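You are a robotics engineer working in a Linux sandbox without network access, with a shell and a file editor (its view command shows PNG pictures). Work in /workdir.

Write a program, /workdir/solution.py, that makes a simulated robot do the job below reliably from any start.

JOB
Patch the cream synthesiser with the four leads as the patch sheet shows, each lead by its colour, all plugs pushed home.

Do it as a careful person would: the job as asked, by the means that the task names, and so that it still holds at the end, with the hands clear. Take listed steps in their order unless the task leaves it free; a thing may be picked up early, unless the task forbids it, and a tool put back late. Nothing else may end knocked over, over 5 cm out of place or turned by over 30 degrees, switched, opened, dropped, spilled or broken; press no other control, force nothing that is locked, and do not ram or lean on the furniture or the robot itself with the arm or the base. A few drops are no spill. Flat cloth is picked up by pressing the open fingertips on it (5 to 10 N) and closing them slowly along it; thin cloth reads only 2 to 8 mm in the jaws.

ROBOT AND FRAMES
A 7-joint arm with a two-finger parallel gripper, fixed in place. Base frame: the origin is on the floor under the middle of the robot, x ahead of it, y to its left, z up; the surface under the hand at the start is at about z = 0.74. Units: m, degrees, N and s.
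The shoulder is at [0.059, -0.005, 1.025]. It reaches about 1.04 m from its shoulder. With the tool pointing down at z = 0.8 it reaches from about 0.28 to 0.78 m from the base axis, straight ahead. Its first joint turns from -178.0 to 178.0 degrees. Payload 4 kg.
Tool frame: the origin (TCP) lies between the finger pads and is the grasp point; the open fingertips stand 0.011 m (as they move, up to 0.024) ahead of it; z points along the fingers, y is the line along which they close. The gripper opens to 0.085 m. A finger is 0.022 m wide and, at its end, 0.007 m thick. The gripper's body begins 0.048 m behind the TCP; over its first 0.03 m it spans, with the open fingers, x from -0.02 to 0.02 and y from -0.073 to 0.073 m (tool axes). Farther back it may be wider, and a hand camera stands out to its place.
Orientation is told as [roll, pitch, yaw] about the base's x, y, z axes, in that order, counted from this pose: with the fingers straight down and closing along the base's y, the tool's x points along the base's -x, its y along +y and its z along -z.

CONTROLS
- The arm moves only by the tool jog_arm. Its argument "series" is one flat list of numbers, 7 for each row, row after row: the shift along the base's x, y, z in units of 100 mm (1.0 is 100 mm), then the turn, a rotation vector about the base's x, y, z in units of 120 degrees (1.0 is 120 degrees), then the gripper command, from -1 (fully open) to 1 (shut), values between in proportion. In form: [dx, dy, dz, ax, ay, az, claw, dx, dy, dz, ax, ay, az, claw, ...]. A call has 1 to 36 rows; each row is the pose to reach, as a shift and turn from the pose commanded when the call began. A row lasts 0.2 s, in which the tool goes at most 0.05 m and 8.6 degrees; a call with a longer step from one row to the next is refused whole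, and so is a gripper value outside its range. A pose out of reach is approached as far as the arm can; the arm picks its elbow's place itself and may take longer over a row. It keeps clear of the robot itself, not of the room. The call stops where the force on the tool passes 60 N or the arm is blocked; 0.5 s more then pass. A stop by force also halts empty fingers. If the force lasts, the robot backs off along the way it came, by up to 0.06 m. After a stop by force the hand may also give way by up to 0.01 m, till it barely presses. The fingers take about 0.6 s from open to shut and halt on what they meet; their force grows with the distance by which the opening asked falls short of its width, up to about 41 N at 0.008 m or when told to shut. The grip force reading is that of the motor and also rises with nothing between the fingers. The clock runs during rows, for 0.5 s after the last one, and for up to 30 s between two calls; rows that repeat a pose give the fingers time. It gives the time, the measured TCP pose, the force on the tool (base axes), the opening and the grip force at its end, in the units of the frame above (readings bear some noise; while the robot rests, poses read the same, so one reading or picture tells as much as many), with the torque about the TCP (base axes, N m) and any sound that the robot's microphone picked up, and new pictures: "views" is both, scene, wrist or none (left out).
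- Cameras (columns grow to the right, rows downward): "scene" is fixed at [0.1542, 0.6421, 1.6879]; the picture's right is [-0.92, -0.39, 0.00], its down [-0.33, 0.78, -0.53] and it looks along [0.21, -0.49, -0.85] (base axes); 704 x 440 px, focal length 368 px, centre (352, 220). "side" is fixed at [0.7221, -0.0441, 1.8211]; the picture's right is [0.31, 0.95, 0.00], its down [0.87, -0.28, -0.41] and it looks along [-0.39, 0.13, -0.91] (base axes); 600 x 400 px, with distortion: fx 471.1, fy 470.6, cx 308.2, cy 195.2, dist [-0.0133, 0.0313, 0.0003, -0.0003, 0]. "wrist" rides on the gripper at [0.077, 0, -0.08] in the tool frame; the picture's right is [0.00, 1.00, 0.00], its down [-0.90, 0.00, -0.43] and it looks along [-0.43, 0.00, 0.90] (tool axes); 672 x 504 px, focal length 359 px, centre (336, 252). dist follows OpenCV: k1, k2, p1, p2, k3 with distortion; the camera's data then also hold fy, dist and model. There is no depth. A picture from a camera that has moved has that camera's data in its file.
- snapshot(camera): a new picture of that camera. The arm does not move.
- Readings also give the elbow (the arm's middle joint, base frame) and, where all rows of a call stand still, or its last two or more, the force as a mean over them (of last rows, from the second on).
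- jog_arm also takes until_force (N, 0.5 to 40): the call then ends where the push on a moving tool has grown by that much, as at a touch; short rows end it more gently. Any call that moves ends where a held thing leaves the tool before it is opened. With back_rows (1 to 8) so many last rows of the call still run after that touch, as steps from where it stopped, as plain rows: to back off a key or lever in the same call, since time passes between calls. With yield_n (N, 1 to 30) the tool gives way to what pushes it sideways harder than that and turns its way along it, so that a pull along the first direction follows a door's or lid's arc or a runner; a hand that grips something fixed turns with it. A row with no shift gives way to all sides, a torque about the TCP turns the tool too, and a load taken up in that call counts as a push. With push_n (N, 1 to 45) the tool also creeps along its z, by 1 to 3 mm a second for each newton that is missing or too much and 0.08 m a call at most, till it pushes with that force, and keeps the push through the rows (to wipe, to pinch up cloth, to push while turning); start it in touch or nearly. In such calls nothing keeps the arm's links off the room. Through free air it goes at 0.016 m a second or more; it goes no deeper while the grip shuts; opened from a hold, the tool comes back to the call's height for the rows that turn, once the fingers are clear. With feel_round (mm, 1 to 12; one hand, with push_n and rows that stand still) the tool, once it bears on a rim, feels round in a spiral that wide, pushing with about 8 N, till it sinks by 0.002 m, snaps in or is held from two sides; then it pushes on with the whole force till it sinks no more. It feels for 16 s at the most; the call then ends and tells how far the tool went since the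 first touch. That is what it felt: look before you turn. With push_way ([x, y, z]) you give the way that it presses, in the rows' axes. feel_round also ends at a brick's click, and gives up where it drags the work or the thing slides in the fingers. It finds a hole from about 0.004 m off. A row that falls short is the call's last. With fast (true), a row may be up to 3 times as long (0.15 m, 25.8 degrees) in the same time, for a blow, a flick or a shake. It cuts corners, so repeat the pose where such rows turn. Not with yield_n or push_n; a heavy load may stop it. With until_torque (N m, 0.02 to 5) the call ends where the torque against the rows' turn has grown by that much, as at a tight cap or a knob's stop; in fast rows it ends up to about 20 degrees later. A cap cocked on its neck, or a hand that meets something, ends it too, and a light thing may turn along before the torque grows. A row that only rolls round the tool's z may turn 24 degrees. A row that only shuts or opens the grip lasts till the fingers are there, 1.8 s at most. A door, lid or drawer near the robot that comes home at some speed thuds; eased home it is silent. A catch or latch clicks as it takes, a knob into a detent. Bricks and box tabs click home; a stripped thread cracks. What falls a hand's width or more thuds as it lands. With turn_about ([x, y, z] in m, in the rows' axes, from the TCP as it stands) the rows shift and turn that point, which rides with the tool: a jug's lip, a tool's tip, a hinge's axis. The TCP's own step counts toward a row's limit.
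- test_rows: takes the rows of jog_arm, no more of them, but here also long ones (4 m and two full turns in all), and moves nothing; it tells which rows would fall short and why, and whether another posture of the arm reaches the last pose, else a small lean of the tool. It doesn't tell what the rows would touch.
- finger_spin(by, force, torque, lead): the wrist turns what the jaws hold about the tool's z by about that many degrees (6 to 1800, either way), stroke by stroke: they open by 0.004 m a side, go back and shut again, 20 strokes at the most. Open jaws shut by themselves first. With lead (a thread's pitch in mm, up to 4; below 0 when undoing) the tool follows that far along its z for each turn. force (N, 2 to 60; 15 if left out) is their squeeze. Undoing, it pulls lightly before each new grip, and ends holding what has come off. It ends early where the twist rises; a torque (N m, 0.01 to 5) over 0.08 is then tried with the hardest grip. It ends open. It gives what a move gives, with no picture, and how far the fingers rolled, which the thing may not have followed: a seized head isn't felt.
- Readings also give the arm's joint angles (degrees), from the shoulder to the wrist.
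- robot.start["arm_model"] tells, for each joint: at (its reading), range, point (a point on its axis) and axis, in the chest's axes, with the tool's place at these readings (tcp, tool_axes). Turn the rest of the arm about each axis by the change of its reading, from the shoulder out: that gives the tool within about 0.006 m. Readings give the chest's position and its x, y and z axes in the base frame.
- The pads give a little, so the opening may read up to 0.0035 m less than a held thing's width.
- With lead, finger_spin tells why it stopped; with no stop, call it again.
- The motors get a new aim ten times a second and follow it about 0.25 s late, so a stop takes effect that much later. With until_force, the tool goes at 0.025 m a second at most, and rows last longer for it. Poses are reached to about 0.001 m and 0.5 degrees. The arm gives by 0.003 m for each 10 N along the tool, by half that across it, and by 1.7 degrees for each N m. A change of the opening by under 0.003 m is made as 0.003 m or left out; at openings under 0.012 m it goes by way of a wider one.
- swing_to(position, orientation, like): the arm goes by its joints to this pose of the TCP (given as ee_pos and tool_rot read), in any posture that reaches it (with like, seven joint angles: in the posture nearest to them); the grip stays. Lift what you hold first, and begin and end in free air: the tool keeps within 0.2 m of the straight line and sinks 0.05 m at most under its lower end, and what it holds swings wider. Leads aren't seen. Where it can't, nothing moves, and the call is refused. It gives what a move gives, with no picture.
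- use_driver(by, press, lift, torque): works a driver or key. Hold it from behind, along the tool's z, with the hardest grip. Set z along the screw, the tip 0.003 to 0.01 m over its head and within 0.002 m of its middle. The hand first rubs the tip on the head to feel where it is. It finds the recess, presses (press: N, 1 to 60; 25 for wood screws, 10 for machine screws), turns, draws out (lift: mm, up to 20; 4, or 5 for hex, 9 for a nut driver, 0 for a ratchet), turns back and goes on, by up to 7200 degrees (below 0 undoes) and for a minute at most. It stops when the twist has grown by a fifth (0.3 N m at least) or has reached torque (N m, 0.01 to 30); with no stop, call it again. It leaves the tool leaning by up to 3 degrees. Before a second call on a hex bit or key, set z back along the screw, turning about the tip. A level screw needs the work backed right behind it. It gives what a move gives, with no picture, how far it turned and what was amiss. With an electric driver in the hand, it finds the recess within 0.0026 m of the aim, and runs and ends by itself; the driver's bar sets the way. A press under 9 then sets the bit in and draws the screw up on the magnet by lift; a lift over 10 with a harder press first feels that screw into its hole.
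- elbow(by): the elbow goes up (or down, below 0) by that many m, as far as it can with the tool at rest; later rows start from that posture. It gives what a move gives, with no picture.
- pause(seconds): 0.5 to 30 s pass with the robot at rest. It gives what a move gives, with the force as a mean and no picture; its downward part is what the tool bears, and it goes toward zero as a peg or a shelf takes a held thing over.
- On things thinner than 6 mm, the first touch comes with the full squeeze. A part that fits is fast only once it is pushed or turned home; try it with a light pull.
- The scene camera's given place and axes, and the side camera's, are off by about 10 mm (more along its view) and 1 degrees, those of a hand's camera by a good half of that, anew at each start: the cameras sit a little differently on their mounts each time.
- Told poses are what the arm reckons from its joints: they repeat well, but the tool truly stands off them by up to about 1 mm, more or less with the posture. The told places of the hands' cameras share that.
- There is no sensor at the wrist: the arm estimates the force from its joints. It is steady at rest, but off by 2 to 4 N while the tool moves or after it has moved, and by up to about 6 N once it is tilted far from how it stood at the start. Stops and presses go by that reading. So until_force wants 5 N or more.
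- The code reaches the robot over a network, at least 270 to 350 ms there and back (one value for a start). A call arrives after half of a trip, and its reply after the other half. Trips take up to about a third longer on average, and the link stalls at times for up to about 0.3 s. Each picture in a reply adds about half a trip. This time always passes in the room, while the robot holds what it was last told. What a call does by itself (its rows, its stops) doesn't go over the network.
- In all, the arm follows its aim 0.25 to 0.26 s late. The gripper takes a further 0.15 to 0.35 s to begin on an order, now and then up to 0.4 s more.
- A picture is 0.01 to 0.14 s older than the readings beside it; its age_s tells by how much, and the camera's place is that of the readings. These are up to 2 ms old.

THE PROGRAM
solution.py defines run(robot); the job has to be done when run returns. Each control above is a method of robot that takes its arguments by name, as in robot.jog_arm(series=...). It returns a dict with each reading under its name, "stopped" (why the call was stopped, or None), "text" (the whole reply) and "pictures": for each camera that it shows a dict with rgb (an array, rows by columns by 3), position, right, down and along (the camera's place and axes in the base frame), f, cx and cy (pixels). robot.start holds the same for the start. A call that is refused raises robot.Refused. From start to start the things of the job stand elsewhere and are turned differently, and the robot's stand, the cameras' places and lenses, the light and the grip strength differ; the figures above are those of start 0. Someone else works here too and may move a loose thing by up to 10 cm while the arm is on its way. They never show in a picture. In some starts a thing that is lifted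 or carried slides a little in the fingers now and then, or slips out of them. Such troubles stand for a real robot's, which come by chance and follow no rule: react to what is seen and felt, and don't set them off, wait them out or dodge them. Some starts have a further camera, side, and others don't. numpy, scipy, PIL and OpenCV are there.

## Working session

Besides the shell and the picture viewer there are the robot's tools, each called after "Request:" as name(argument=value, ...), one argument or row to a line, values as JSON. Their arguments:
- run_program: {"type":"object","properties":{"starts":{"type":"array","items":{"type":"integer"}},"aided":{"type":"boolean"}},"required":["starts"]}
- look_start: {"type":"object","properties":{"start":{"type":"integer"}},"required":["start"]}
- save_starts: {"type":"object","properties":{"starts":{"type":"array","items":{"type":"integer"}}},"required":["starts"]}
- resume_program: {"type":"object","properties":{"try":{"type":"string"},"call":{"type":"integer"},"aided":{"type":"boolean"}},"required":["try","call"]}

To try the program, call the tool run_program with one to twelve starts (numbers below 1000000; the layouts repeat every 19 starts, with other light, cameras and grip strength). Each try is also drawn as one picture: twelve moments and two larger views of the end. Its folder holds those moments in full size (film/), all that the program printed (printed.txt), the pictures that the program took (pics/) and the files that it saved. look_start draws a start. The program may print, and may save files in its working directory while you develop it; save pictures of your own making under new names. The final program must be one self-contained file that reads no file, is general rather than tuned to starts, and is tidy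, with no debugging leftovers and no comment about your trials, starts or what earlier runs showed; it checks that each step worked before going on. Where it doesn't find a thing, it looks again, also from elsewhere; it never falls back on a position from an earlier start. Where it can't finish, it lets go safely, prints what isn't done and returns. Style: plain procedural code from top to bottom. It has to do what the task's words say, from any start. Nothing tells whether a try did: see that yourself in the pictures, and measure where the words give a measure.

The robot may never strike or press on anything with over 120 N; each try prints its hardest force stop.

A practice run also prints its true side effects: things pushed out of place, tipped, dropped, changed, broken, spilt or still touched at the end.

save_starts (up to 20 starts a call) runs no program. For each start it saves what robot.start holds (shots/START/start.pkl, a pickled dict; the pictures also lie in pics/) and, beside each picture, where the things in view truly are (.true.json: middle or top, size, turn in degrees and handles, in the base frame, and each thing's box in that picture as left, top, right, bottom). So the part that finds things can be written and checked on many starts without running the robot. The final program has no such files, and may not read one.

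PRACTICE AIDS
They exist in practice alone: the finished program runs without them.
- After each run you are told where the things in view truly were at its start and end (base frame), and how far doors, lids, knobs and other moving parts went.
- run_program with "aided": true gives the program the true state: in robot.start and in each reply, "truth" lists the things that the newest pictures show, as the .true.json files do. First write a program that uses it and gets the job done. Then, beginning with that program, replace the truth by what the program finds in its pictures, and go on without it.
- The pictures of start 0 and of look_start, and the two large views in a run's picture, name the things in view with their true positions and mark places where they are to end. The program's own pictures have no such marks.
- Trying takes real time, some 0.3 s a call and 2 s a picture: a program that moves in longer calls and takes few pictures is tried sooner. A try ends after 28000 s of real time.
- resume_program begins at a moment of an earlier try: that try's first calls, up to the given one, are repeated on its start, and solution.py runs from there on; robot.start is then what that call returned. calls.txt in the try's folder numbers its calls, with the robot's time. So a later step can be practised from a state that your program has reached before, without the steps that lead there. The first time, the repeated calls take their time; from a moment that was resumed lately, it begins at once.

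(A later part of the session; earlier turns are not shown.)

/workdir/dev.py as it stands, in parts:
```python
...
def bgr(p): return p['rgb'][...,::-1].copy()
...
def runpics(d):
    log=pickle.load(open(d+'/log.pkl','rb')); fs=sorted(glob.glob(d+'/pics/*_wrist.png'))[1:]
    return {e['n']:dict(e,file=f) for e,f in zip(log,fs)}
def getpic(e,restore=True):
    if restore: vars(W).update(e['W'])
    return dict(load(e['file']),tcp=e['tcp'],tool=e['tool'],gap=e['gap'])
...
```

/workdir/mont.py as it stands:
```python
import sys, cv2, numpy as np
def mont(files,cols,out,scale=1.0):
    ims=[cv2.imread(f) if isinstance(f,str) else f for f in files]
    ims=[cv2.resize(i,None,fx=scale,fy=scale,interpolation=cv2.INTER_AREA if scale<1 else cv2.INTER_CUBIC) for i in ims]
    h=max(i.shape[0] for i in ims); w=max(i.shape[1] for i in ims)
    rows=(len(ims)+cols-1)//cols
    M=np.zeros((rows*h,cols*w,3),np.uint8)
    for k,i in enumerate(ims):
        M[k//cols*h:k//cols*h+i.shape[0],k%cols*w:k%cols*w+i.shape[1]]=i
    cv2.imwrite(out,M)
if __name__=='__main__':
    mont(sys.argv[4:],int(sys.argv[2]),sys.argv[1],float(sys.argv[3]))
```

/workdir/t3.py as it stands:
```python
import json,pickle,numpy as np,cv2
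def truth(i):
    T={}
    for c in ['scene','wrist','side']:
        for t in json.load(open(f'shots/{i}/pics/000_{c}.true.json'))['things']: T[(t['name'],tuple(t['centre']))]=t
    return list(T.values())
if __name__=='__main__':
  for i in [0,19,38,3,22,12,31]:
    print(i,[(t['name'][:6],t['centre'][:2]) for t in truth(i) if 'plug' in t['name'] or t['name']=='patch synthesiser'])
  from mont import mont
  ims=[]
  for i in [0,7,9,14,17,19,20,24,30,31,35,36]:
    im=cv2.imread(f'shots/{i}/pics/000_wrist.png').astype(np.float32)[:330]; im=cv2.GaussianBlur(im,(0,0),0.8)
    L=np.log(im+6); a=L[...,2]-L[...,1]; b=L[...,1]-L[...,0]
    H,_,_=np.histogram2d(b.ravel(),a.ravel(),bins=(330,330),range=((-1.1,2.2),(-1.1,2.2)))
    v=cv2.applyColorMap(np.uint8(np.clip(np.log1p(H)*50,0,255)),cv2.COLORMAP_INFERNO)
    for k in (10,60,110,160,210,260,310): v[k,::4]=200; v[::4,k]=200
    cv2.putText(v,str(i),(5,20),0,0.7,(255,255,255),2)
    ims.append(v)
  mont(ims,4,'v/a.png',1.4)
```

View /workdir/v/a.png

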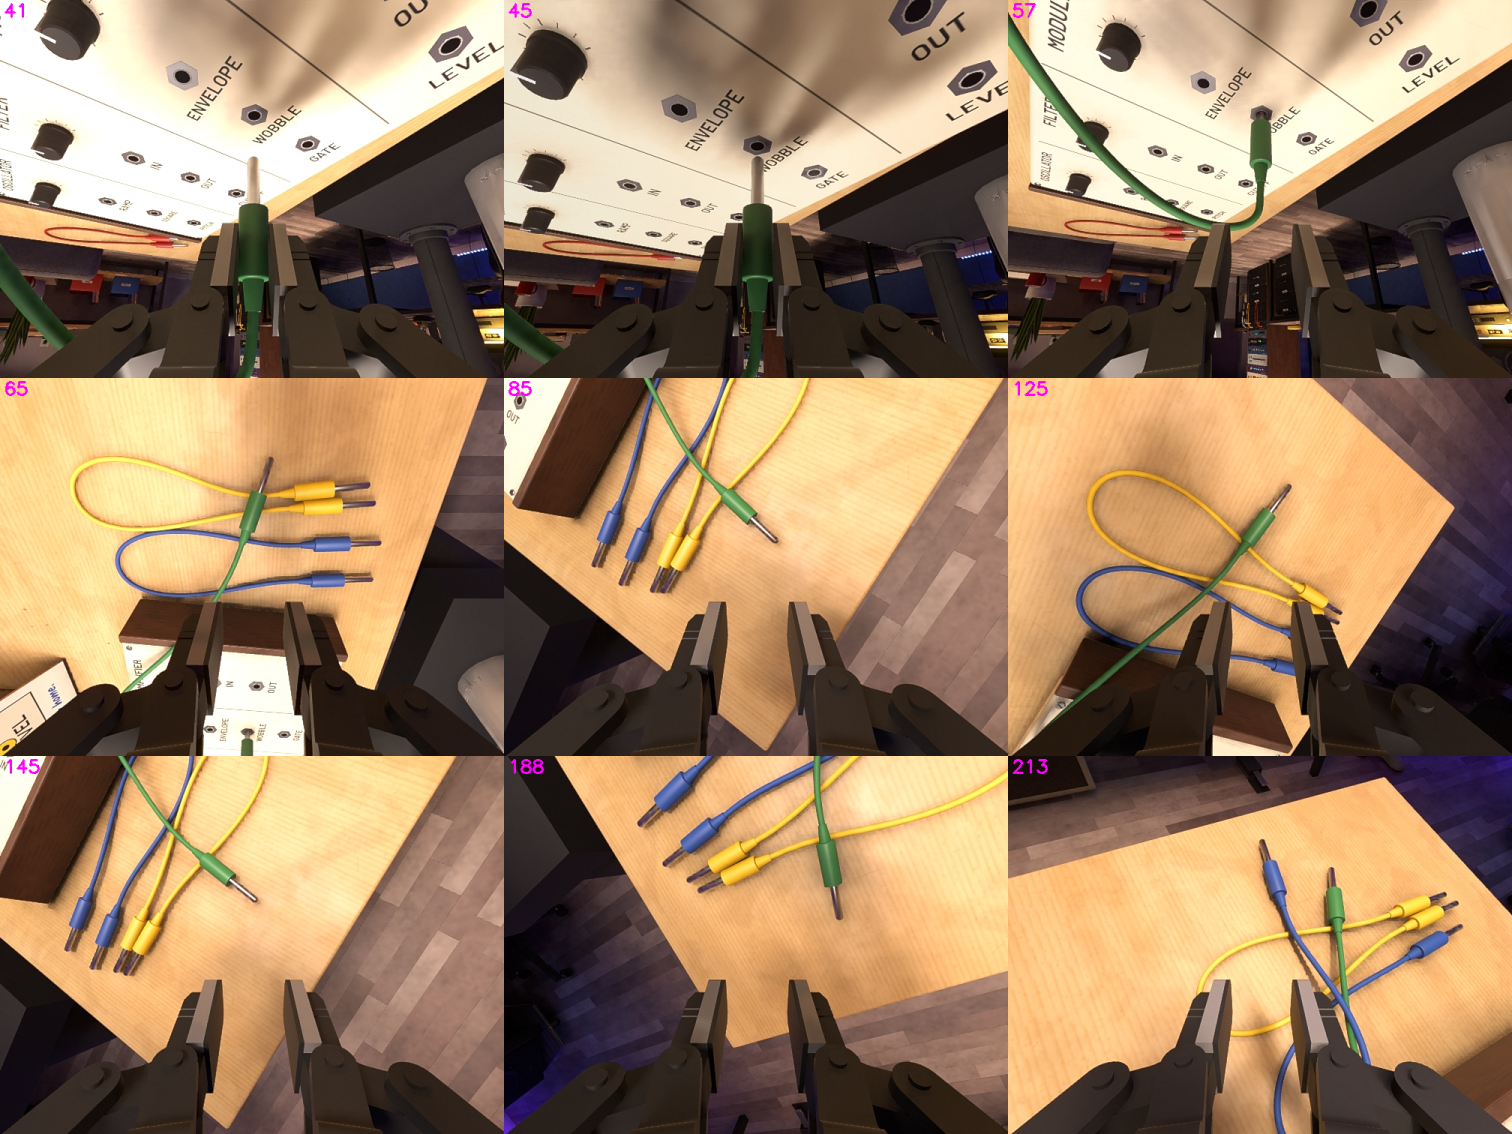

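```bash
cd /workdir && sed -e 's/np.float64//g; s/array//g' runs/010_start0/trace.txt | grep -E "gripped|over|RESULT|MISS|felt|entered|TEXT|REFUSED|SHORT|NOPLAN" | tail -n +17 | cut -c1-200; python3 - <<'EOF'
exec(open('/workdir/dev.py').read())
P=runpics('runs/010_start0'); ims=[]
for n in (36,38,41,226,234):
    p=getpic(P[n]); ims.append(bgr(p)[190:450,275:405])
mont(ims,5,'v/a.png',2.6)
EOF
```

```text
188 358 NOPLAN
201 396 gripped 0.0137 [0.0445 0.     0.0363] [ 0.9664 -0.      0.2571]
209 411 RESULT blue None True
226 442 gripped 0.0141 [ 0.0246 -0.      0.0642] [ 0.575  -0.      0.8182]
234 456 over 0.0141 [ 0.4186 -0.0643  0.8279]
239 463 entered [-0.0005 -0.0002 -0.0134] [ 0.8 -0.4 -5.6]
250 478 RESULT blue (3, 0) False
282 542 gripped 0.0141 [0.0449 0.     0.0338] [0.9646 0.     0.2638]
290 557 RESULT blue None True
302 586 gripped 0.0141 [-0.0461 -0.      0.0187] [-1.     -0.     -0.0038]
310 600 RESULT blue None True
317 614 RESULT blue None False
345 662 gripped 0.0141 [-0.0449 -0.      0.033 ] [-0.9664  0.      0.257 ]
353 676 RESULT blue None True
380 730 gripped 0.0137 [0.0239 0.     0.0629] [ 0.5736 -0.      0.8192]
388 744 over 0.0141 [ 0.4229 -0.0712  0.8291]
391 747 TEXT None : snap
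393 749 entered [-0.0004 -0.0008  0.0087] [-0.7 -0.5  0.6]
394 749 MISS
395 755 TEXT stopped in row 4: it sank and bears again, or is held from two sides; the commanded pose is now the measured one 
396 755 felt  of: [160.0, -320.0]
407 770 RESULT blue (3, 0) False
422 796 gripped 0.0141 [-0.0468  0.      0.0168] [-1.      0.     -0.0035]
430 812 RESULT red None True
443 841 gripped 0.0141 [ 0.0242 -0.      0.0636] [ 0.575  -0.      0.8182]
449 851 over 0.0141 [0.4488 0.1883 0.8278]
454 859 entered [-0.0004 -0.0003 -0.0201] [ 1.1  0.2 -2.4]
455 862 TEXT stopped in row 10: the force on the tool changed by as much as was asked; the commanded pose now lies on the row's line, as far along as the tool got : snap
461 869 RESULT red (0, 0) True
478 897 gripped 0.0137 [ 0.0465 -0.      0.0175] [ 1.     -0.     -0.0035]
486 910 RESULT red None True
499 931 gripped 0.0137 [ 0.0309 -0.      0.0588] [0.6959 0.     0.7181]
505 941 over 0.0137 [0.4389 0.1034 0.8276]
510 948 entered [ 0.0001 -0.0002 -0.0138] [-0.6 -0.5 -3.6]
521 964 RESULT red (1, 0) False
534 990 RESULT red None False
546 1014 gripped 0.0141 [0.0303 0.     0.0594] [ 0.7031 -0.      0.7111]
561 1042 RESULT red None True
574 1069 gripped 0.0141 [-0.0467 -0.      0.0206] [-1.     -0.      0.0007]
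583 1086 RESULT red None True
```

View /workdir/v/a.png

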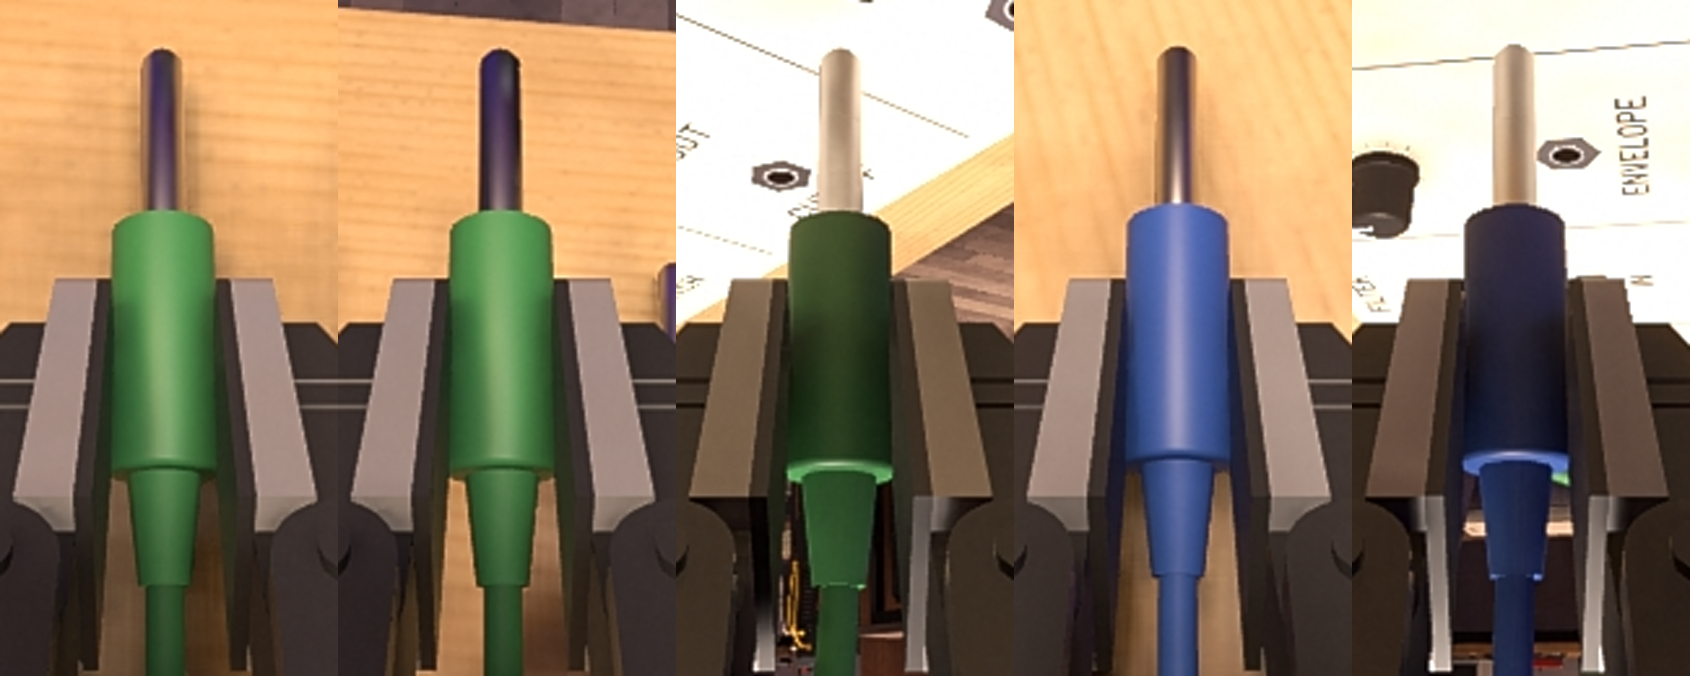

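```bash
cd /workdir && ls && wc -l src/*.py && cat src/a_head.py src/b_cam.py src/c_synth.py
```

```text
base.py
build.sh
dev.py
e1.py
e2.py
e3.py
e4.py
e5.py
kin.py
mont.py
pics
runs
shots
solution.py
sp.py
src
start0
t1.py
t2.py
t3.py
t4.py
t5.py
t6.py
t7.py
t8.py
t9.py
v
x.py
x0.npy
x_data.py
   77 src/a_head.py
   51 src/b_cam.py
  110 src/c_synth.py
   77 src/d_arm.py
   99 src/e_room.py
  117 src/f_move.py
   53 src/g_sheet.py
  157 src/h_plug.py
  154 src/i_survey.py
  181 src/j_plan.py
  140 src/k_act.py
   62 src/l_main.py
   39 src/z_debug.py
 1317 total
"""Patch the synthesiser as its patch sheet shows.

Lengths are in metres and in the base frame; angles are in radians unless a name says otherwise.
A plug is told by its tip and by its axis, which points from the cable to the tip.
"""
from types import SimpleNamespace

import cv2
import numpy as np
from scipy import ndimage
from scipy.optimize import least_squares, minimize
from scipy.spatial.transform import Rotation

UP = np.array([0.0, 0.0, 1.0])
TOOL_DOWN = np.diag([-1.0, 1.0, -1.0])
CAMERA_IN_TOOL = np.array([0.077, 0.0, -0.08])
COLOURS = ("red", "blue", "yellow", "green")

# The synthesiser in its own frame: u to the right, v to the back, from the middle of its panel.
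SYNTH_HEIGHT, NUT = 0.058, 0.0008
SYNTH_HALF = (0.185, 0.105)
SOCKETS = {(col, row): ((col - 1.5) * 0.085, 0.0187 - 0.044 * row) for col in range(4) for row in range(3)}
KNOBS = [((col - 1.5) * 0.085, 0.064) for col in range(4)]

# The sheet: the height of its middle, its lean, and its socket symbols in the order of SOCKETS.
SHEET_MIDDLE, SHEET_LEAN = 0.133, np.radians(30)
SYMBOL_RIGHT = np.array([(col - 1.5) * 0.0968 for col, _ in SOCKETS])
SYMBOL_UP = np.array([(1 - row) * 0.0714 for _, row in SOCKETS])

# A plug, measured from its tip.
PIN, BARREL_END, PLUG_LENGTH = 0.030, 0.062, 0.074
PIN_RADIUS, BARREL_RADIUS = 0.0032, 0.007

OPENING = 0.024     # of the fingers round a plug
FLOOR_GAP = 0.0012  # between the fingertips and what a plug lies on
HOVER = 0.06        # height from which a plug is approached, and to which it is lifted
AIM_HEIGHT = 0.03   # of a plug's tip over its socket, for the last look

W = SimpleNamespace()  # the robot and all that is known of the world


# ---------------------------------------------------------------- geometry

def unit(v):
    return np.asarray(v, float) / np.linalg.norm(v)


def heading(angle):
    return np.array([np.cos(angle), np.sin(angle), 0.0])


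def turn(rotvec):
    return Rotation.from_rotvec(rotvec).as_matrix()


def rotation_of(rpy_deg):
    return Rotation.from_euler("xyz", rpy_deg, degrees=True).as_matrix() @ TOOL_DOWN


def rpy_of(R):
    return Rotation.from_matrix(R @ TOOL_DOWN.T).as_euler("xyz", degrees=True)


def synth_point(u, v, height=0.0, synth=None):
    """The place of a point given in the synthesiser's frame; a synth is (x, y, panel z, yaw)."""
    s = W.synth if synth is None else synth
    u, v, height = (np.asarray(k, float)[..., None] for k in (u, v, height))
    return s[:3] + u * heading(s[3]) + v * heading(s[3] + np.pi / 2) + height * UP


def synth_uv(points):
    d = points - W.synth[:3]
    return d @ heading(W.synth[3]), d @ heading(W.synth[3] + np.pi / 2)


def socket_point(socket):
    return synth_point(*SOCKETS[socket])


# ---------------------------------------------------------------- the hand camera

def camera_pose(pic, mount=None):
    """Place and axes of the camera, corrected by the measured error of its mount."""
    mount = W.mount if mount is None else mount
    R = Rotation.from_matrix(np.c_[pic["right"], pic["down"], pic["along"]]).as_matrix()
    return np.array(pic["position"]) + R @ mount[:3], R @ turn(mount[3:])


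def project(pic, points, mount=None):
    origin, R = camera_pose(pic, mount)
    local = (points - origin) @ R
    return local[..., :2] / np.maximum(local[..., 2:], 1e-3) * pic["f"] + [pic["cx"] - 0.5, pic["cy"] - 0.5]


def rays(pic, pixels, mount=None):
    origin, R = camera_pose(pic, mount)
    flat = (np.asarray(pixels, float) - [pic["cx"] - 0.5, pic["cy"] - 0.5]) / pic["f"]
    return origin, flat @ R[:, :2].T + R[:, 2]


def on_level(pic, pixels, z, mount=None):
    origin, ray = rays(pic, pixels, mount)
    return origin + ray * ((z - origin[2]) / ray[..., 2:])


def in_picture(pic, pixels, margin=0):
    rows, columns = pic["rgb"].shape[:2]
    return ((pixels >= margin) & (pixels < [columns - margin, rows - margin])).all(-1)


def sample(image, pixels, outside=0.0):
    pixels = np.clip(pixels, -1e4, 1e4).astype(np.float32)
    return cv2.remap(image, pixels[..., 0], pixels[..., 1], cv2.INTER_LINEAR, borderValue=(outside,) * 4)


def blur(image, sigma):
    return cv2.GaussianBlur(image, (0, 0), sigma)


def log_grey(pic):
    return np.log(pic["rgb"].astype(np.float32).mean(2) + 15)


def level_grid(centre, half_x, half_y, step):
    """Points of a level grid; the first index runs along x, the second along y."""
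    x, y = np.meshgrid(np.arange(-half_x, half_x + step / 2, step), np.arange(-half_y, half_y + step / 2, step),
                       indexing="ij")
    return np.stack([x, y, 0 * x], -1) + centre


# ---------------------------------------------------------------- finding the synthesiser

def search_synth(pic):
    """Match a drawing of the panel, its dark cheeks and its knobs. Gives the score and the pose."""
    step, z = 0.003, W.table + SYNTH_HEIGHT
    grid = level_grid(np.array([0.5, 0.1, z]), 0.55, 0.75, step)
    grey = log_grey(pic)
    image = sample(grey, project(pic, grid), float(np.median(grey)))
    image = blur(image, 0.8) - blur(image, 6)
    local = level_grid(np.zeros(3), 0.219, 0.219, step)
    best = (0.0, None)
    for yaw in np.radians(np.arange(-180, 180, 2.5)):
        u, v = local @ heading(yaw), local @ heading(yaw + np.pi / 2)
        drawing = np.zeros(u.shape, np.float32)
        body = (abs(u) < SYNTH_HALF[0] + 0.002) & (abs(v) < SYNTH_HALF[1])
        drawing[body] = 0.25
        drawing[body & (abs(u) > 0.174)] = -1.0
        for ku, kv in KNOBS:
            drawing[np.hypot(u - ku, v - kv) < 0.011] = -1.5
        score = cv2.matchTemplate(image, blur(drawing, 1.2) - blur(drawing, 6), cv2.TM_CCORR)
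        _, top, _, (j, i) = cv2.minMaxLoc(score)
        if top > best[0]:
            n = len(local)
            near = (abs(u) < SYNTH_HALF[0] + 0.01) & (abs(v) < SYNTH_HALF[1])
            fit = np.corrcoef(image[i:i + n, j:j + n][near], (blur(drawing, 1.2) - blur(drawing, 6))[near])[0, 1]
            best = (top, fit, np.r_[grid[i + n // 2, j + n // 2], yaw])
    return best[1:]


HOLE_STEP = 0.0004


def hole_response(image):
    """How much each place of a flattened picture looks like a dark hole in a lighter nut."""
    grid = level_grid(np.zeros(3), 0.0064, 0.0064, HOLE_STEP)
    r, angle = np.hypot(grid[..., 0], grid[..., 1]), np.arctan2(grid[..., 1], grid[..., 0])
    disc, ring = np.clip((0.0037 - r) / 0.0006, 0, 1), np.clip((0.001 - abs(r - 0.0048)) / 0.0004, 0, 1)
    sides = []
    for side in np.arange(6) * np.pi / 3:
        part = np.maximum(0, np.cos(angle - side)) ** 2
        kernel = ring * part / (ring * part).sum() - disc * part / (disc * part).sum()
        sides.append(cv2.filter2D(image, -1, kernel.astype(np.float32)))
    return np.min(sides, 0), np.mean(sides, 0)


def peak(response):
    """The place of the highest value, finer than the grid, or None where it lies on the border."""
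    i, j = np.unravel_index(response.argmax(), response.shape)
    if not (0 < i < response.shape[0] - 1 and 0 < j < response.shape[1] - 1):
        return None
    lines = (response[i - 1:i + 2, j], response[i, j - 1:j + 2])
    return np.array([i, j]) + [(c - a) / (2 * (2 * b - a - c) + 1e-9) for a, b, c in lines]


def find_holes(pic, shift, slack):
    """Pixels of the free sockets, if all lie within shift of their places and each within slack more."""
    grey, half, n = log_grey(pic), shift + slack + 0.0064, int(round(slack / HOLE_STEP))
    local = level_grid(np.zeros(3), half, half, HOLE_STEP)
    found = {}
    for socket in SOCKETS:
        pixels = project(pic, local + socket_point(socket) + NUT * UP)
        if socket not in W.seated and in_picture(pic, pixels[len(local) // 2, len(local) // 2], 4):
            found[socket] = hole_response(sample(grey, pixels, float(grey.max())))
    if not found:
        return {}
    total = sum(np.clip(cv2.dilate(least, np.ones((n, n))), 0, 0.4) for least, _ in found.values())
    total = blur(total, 2)[16 + n:-16 - n, 16 + n:-16 - n]
    i, j = np.array(np.unravel_index(total.argmax(), total.shape)) + 16
    holes = {}
    for socket, (least, mean) in found.items():
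        window = np.s_[i:i + 2 * n + 1, j:j + 2 * n + 1]
        at = peak((mean + np.minimum(0, least - 0.5 * mean))[window])
        if at is not None and least[window][tuple(np.rint(at).astype(int))] > 0.12:
            holes[socket] = project(pic, socket_point(socket) + local[i, j] + np.r_[at * HOLE_STEP, NUT])
    return holes


def fit_synth(pics, holes, with_mount):
    """Fit the synthesiser's place on the table, and if asked the camera's mount, to the holes. Gives their misses."""
    def misses(x):
        return np.concatenate([
            (on_level(pic, np.array(list(seen.values())), x[2] + NUT, x[4:])
             - synth_point(*np.array([SOCKETS[s] for s in seen]).T, synth=x[:4]))[:, :2]
            for pic, seen in zip(pics, holes) if seen])

    start = np.r_[W.synth, W.mount]
    free = [0, 1, 3] + [4, 5, 6, 7, 8, 9] * with_mount
    spread = np.array([0.1, 0.1, 0.0, 0.2, 0.01, 0.01, 0.015, 0.015, 0.015, 0.015])[free]

    def filled(y):
        x = start.copy()
        x[free] += y * spread
        return x

    fit = least_squares(lambda y: np.r_[misses(filled(y)).ravel() / 0.0003, y], np.zeros(len(free)), loss="soft_l1")
    x = filled(fit.x)
    W.synth, W.mount = x[:4], x[4:]
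    return np.linalg.norm(misses(x), axis=1)


def calibrate(pics):
    """Measure the camera's mount and the synthesiser's pose from pictures of its holes."""
    for count, shift, slack in ((1, 0.024, 0.006), (len(pics), 0.02, 0.005), (len(pics), 0.002, 0.003)):
        holes = [find_holes(pic, shift, slack) for pic in pics[:count]]
        if not any(holes):
            return False
        misses = fit_synth(pics, holes, True)
    return sum(len(seen) >= 4 for seen in holes) >= 3 and np.median(misses) < 0.0006
```

```bash
cd /workdir && cat src/d_arm.py src/e_room.py src/f_move.py
```

```text
# ---------------------------------------------------------------- the arm's kinematics

def read_arm(start):
    model, chest = start["arm_model"], np.array(start["chest axes"])
    axes = np.array(model["axis"]) @ chest
    axes /= np.linalg.norm(axes, axis=1, keepdims=True)
    W.arm = SimpleNamespace(
        at=np.radians(model["at"]), limits=np.radians(model["range"]), axes=axes,
        points=np.array(model["point"]) @ chest + start["chest position"],
        cross=np.array([np.cross(np.eye(3), a) for a in axes]),
        tcp=np.array(start["ee_pos"]), R=rotation_of(start["tool_rot"]))


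def forward(q):
    """For rows of joint angles: the TCP, the tool's axes, and the places and axes of the joints."""
    arm, n = W.arm, len(q)
    R, shift = np.tile(np.eye(3), (n, 1, 1)), np.zeros((n, 3))
    points, axes = np.zeros((n, 7, 3)), np.zeros((n, 7, 3))
    for j in range(7):
        points[:, j], axes[:, j] = R @ arm.points[j] + shift, R @ arm.axes[j]
        angle, K = (q[:, j] - arm.at[j])[:, None, None], arm.cross[j]
        R = R @ (np.eye(3) + np.sin(angle) * K + (1 - np.cos(angle)) * (K @ K))
        shift = points[:, j] - R @ arm.points[j]
    return R @ arm.tcp + shift, R @ arm.R, points, axes


def limit_depth(q):
    """How far each joint is within half a radian of its limits, with a sign."""
    return np.maximum(0, q - W.arm.limits[:, 1] + 0.5) - np.maximum(0, W.arm.limits[:, 0] + 0.5 - q)


def strain(q):
    """A cost for postures with a joint near its limit, a twisted upper arm or a straight wrist."""
    return 6 * (limit_depth(q) ** 2).sum(-1) + 0.5 * q[..., 2] ** 2 + 2 * np.maximum(0, 0.3 - abs(q[..., 5]))


def inverse(p, R, q, rounds=30, ease=True, turn_weight=0.3):
    """Joint angles near the rows of q that put the tool at (p, R), and which of them get there."""
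    low, high = (W.arm.limits + np.radians([5, -5])).T
    for k in range(rounds):
        tcp, axes_now, points, axes = forward(q)
        twist = Rotation.from_matrix(R @ axes_now.transpose(0, 2, 1)).as_rotvec()
        error = np.c_[p - tcp, turn_weight * twist]
        J = np.concatenate([np.cross(axes, tcp[:, None] - points), turn_weight * axes], 2)
        wish = np.zeros_like(q)
        if ease and k < rounds - 8:
            wish -= 0.9 * limit_depth(q)
            wish[:, 2] -= 0.15 * q[:, 2]
        rest = error - (wish[:, None] @ J)[:, 0]
        step = wish + (J @ np.linalg.solve(J.transpose(0, 2, 1) @ J + 1e-4 * np.eye(6), rest[..., None]))[..., 0]
        q = np.clip(q + step / np.maximum(1, abs(step).max(1, keepdims=True) / 0.5), low, high)
    return q, np.linalg.norm(error, axis=1) < 5e-4


def postures(p, R):
    """Easy postures for rows of tool poses: the row that each belongs to, and its joint angles."""
    wrists = np.radians([(0, 70, -100), (0, 70, 100), (-80, 60, -90), (-80, 60, 90), (80, 60, -90), (80, 60, 90),
                         (0, -50, -100), (0, -50, 100)])
    row = np.repeat(np.arange(len(p)), len(wrists))
    wrist_place = (p - 0.31 * R[:, :, 2] - W.arm.points[1])[row]
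    q = np.zeros((len(row), 7))
    q[:, 0], q[:, 1], q[:, 3] = np.arctan2(wrist_place[:, 1], wrist_place[:, 0]), 0.5, 1.4
    q[:, 4:] = np.tile(wrists, (len(p), 1))
    near = np.linalg.norm(wrist_place, axis=1) < 0.74
    row, q = row[near], q[near]
    if not len(row):
        return row, q
    q, reached = inverse(p[row], R[row], q)
    reached &= (abs(q[:, 2]) < 1.4) & (q[:, 1] > -0.7) & (q[:, 3] > 0.25)
    return row[reached], q[reached]


def effort(q, other):
    """A cost for going from one posture to another."""
    return 0.5 * abs(q - other).max(-1) + 0.1 * abs(q - other).sum(-1)


# ---------------------------------------------------------------- room for the hand

MAP_STEP = 0.002
MAP = level_grid(np.array([0.55, 0.1, 0.0]), 0.45, 0.7, MAP_STEP)


def cell(points):
    index = np.rint((points[..., :2] - MAP[0, 0, :2]) / MAP_STEP).astype(int)
    return np.clip(index[..., 0], 0, MAP.shape[0] - 1), np.clip(index[..., 1], 0, MAP.shape[1] - 1)


def widen(image, radius):
    n = 2 * int(round(radius / MAP_STEP)) + 1
    return cv2.dilate(image, cv2.getStructuringElement(cv2.MORPH_ELLIPSE, (n, n)))


def raise_bar(heights, a, b, radius, top):
    layer = np.zeros(heights.shape, np.float32)
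    ends = [tuple(int(k) for k in cell(np.asarray(end))[::-1]) for end in (a, b)]
    cv2.line(layer, *ends, float(top), int(round(2 * radius / MAP_STEP)))
    np.maximum(heights, layer, out=heights)


def update_room(loose=()):
    """Height maps of all that the hand must not hit: as it is, and widened for the palm and for the arm."""
    heights = (W.table + W.clutter).astype(np.float32)
    if W.sheet is not None:
        right, back = ((MAP - W.sheet[:3]) @ heading(W.sheet[3] + k) for k in (0, np.pi / 2))
        under = (abs(right) < 0.22) & (back > -0.105) & (back < 0.115)
        heights[under] = W.table + np.clip((back[under] + 0.085) / np.tan(SHEET_LEAN), 0.025, 0.275)
    if W.synth is not None:
        u, v = synth_uv(MAP)
        heights[(abs(u) < SYNTH_HALF[0] + 0.001) & (abs(v) < SYNTH_HALF[1] + 0.001)] = W.synth[2]
        heights[(abs(abs(u) - 0.18) < 0.007) & (abs(v) < SYNTH_HALF[1] + 0.003)] = W.synth[2] + 0.003
        for knob in KNOBS:
            raise_bar(heights, synth_point(*knob), synth_point(*knob), 0.012, W.synth[2] + 0.02)
        for socket in W.seated:
            raise_bar(heights, socket_point(socket), socket_point(socket), 0.009, W.synth[2] + 0.048)
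    fixed = heights.copy()
    for plug in loose:
        for first, last, radius in ((0.003, PIN, PIN_RADIUS), (PIN + 0.006, BARREL_END, BARREL_RADIUS)):
            a, b = plug.tip - first * plug.axis, plug.tip - last * plug.axis
            raise_bar(heights, a, b, radius, max(a[2], b[2]) + radius)
    W.room = SimpleNamespace(fixed=fixed, fingers=heights, palm=widen(heights, 0.008) + 0.005,
                             arm=ndimage.maximum_filter(heights, 55) + 0.055)


def box_points(x, y, z, step):
    axes = [np.linspace(a, b, int(np.ceil((b - a) / step)) + 1) for a, b in (x, y, z)]
    points = np.stack(np.meshgrid(*axes, indexing="ij"), -1)
    shell = np.ones(points.shape[:3], bool)
    shell[1:-1, 1:-1, 1:-1] = False
    return points[shell]


def finger_points(gap):
    """Points on the fingers in the tool's frame, for the narrow openings that are used here."""
    points = []
    for z in np.r_[0.024:-0.03:-0.005]:
        thick = np.interp(-z, [-0.024, 0.0, 0.027], [0.007, 0.011, 0.019])
        points += [(x, side * (gap / 2 + y), z) for x in np.linspace(-0.011, 0.011, 5) for side in (-1, 1)
                   for y in (0, thick / 2, thick)]
    return np.array(points)


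def palm_points():
    """Points on the finger links, the gripper's body, the camera and the wrist in the tool's frame."""
    rings = [(r * np.cos(a), r * np.sin(a), z) for z, r in [(-0.085, 0.038)] + [(z, 0.047) for z in np.r_[-0.1:-0.32:-0.02]]
             for a in np.r_[0:2 * np.pi:0.3]]
    return np.concatenate([
        rings,
        box_points((-0.016, 0.016), (-0.034, 0.034), (-0.043, -0.031), 0.012),
        box_points((-0.02, 0.02), (-0.05, 0.05), (-0.06, -0.045), 0.014),
        box_points((-0.02, 0.02), (-0.066, 0.066), (-0.09, -0.064), 0.014),
        box_points((-0.052, -0.027), (-0.03, 0.03), (-0.124, -0.088), 0.014),
        box_points((0.03, 0.092), (-0.016, 0.016), (-0.11, -0.083), 0.014),
        box_points((0.09, 0.101), (-0.016, 0.016), (-0.12, -0.1), 0.014),
        box_points((0.04, 0.083), (-0.046, 0.046), (-0.172, -0.141), 0.015)])


PALM = palm_points()


def height_over(heights, points, p, R):
    placed = points @ R.transpose(0, 2, 1) + p[:, None]
    return (placed[..., 2] - heights[cell(placed)]).min(1)


def hand_room(p, R, gap):
    """For rows of tool poses: the least height of the hand over what lies under it."""
    return np.minimum(height_over(W.room.fingers, finger_points(gap), p, R), height_over(W.room.palm, PALM, p, R))


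def arm_room(q):
    points = forward(q)[2]
    links = points[:, 3, None] + np.linspace(0, 1, 6)[:, None] * (points[:, 5] - points[:, 3])[:, None]
    return (links[..., 2] - W.room.arm[cell(links)]).min(1)


# ---------------------------------------------------------------- moving

def note(reply):
    """Keep the readings of a reply."""
    W.p, W.R = np.array(reply["ee_pos"]), rotation_of(reply["tool_rot"])
    W.q, W.force = np.radians(reply["joint angles"]), np.array(reply["force"])
    W.gap = reply["finger_gap"]
    W.snapped |= "snap" in reply["text"].partition("heard")[2]
    return reply


def jog(shift=(0, 0, 0), rotvec=(0, 0, 0), step=0.03, hold=0, **options):
    """Shift and turn the tool along a straight line, then stand still for some rows."""
    shift, rotvec = np.asarray(shift, float), np.degrees(rotvec)
    n = int(np.clip(np.ceil(max(np.linalg.norm(shift) / step, np.linalg.norm(rotvec) / 6)), 1, 36 - hold))
    claw = float(np.clip(1 - 2 * W.opening / 0.085, -1, 1))
    parts = np.r_[np.arange(1, n + 1) / n, np.ones(hold)]
    rows = [float(k) for part in parts for k in (*(shift * part * 10), *(rotvec * part / 120), claw)]
    return note(W.robot.jog_arm(series=rows, **options))


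def glide(p, R=None, **options):
    rotvec = np.zeros(3) if R is None else Rotation.from_matrix(R @ W.R.T).as_rotvec()
    return jog(p - W.p, rotvec, **options)


def set_fingers(opening, hold=1):
    W.opening = opening
    return jog(hold=hold)


def touch_down(way, force=6, step=0.002):
    """Go down by way at the most, till something is felt. Tells whether it was."""
    return bool(jog(-way * UP, step=step, until_force=force)["stopped"])


def snapshot():
    """A picture of the hand camera, with the hand's state beside it."""
    return dict(W.robot.snapshot(camera="wrist")["pictures"]["wrist"], tcp=W.p, tool=W.R, gap=W.gap)


def swing(q):
    p, R = forward(q[None])[:2]
    note(W.robot.swing_to(position=p[0].tolist(), orientation=rpy_of(R[0]).tolist(), like=np.degrees(q).tolist()))


def path_is_free(way, load):
    """Whether the hand, the arm and what the hand holds stay clear between the given postures."""
    q = np.concatenate([np.linspace(a, b, int(abs(b - a).max() / 0.06) + 2) for a, b in zip(way, way[1:])])
    p, R = forward(q)[:2]
    room = np.minimum(hand_room(p, R, min(W.gap, 0.04)), arm_room(q))
    if load is not None:
        room = np.minimum(room, height_over(W.room.palm, load, p, R))
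    return room.min() >= min(0.015, room[0] - 0.002, room[-1] - 0.002)


def find_way(start, goal, load=None):
    """Postures that lead from start to goal, with the TCP on a straight line or on a low arch over it."""
    ends = forward(np.array([start, goal]))[0]
    for arch in (0.0, 0.03, 0.06, 0.1, 0.16):
        for n in (1, 2, 3, 5, 8):
            part = np.linspace(0, 1, n + 1)[:, None]
            line = ends[0] + part * (ends[1] - ends[0]) + arch * np.sqrt(4 * part * (1 - part)) * UP
            way = start + part * (goal - start)
            way, reached = inverse(line, np.eye(3), way, rounds=10, ease=False, turn_weight=0.0)
            way[0], way[-1] = start, goal
            sag = np.linalg.norm(forward((way[1:] + way[:-1]) / 2)[0] - (line[1:] + line[:-1]) / 2, axis=1)
            if reached.all() and sag.max() < (0.08 if load is None else 0.025) and path_is_free(way, load):
                return way[1:]
    return None


def travel(goal, load=None):
    """Take the arm to a posture. Tells whether it got there."""
    if abs(goal - W.q).max() < 0.005:
        return True
    way = find_way(W.q, goal, load)
    if way is None:
        return False
    try:
        for q in way:
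            swing(q)
    except W.robot.Refused:
        return False
    return np.linalg.norm(forward(goal[None])[0][0] - W.p) < 0.01


def slanted(azimuth, slant_deg):
    """The direction of a look that comes from the side of the azimuth, so far off the vertical."""
    slant = np.radians(slant_deg)
    return -np.sin(slant) * heading(azimuth) - np.cos(slant) * UP


def in_sight(target, direction):
    points = target - np.r_[0.012:0.15:0.004][:, None] * direction
    return (points[:, 2] > W.room.fixed[cell(points)]).all()


def look_at(target, distance, directions, tops=np.radians(np.r_[0:360:30])):
    """A picture of the target from the handiest of the directions, with its top toward one of the tops."""
    in_tool = turn([0, -np.radians(15), 0])  # puts the target where the fingers leave the picture free
    p, R = [], []
    for direction in [d for d in directions if in_sight(target, d)] or directions:
        for top in tops:
            across = unit(np.cross(direction, heading(top)))
            R.append(np.c_[np.cross(across, direction), across, direction] @ in_tool.T)
            p.append(target - distance * direction - R[-1] @ CAMERA_IN_TOOL)
    p, R = np.array(p), np.array(R)
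    free = hand_room(p, R, 0.04) > 0.03
    q = postures(p[free], R[free])[1]
    q = q[arm_room(q) > 0.02]
    for k in np.argsort(strain(q) + effort(q, W.q))[:4]:
        if travel(q[k]):
            return snapshot()
    return None
```

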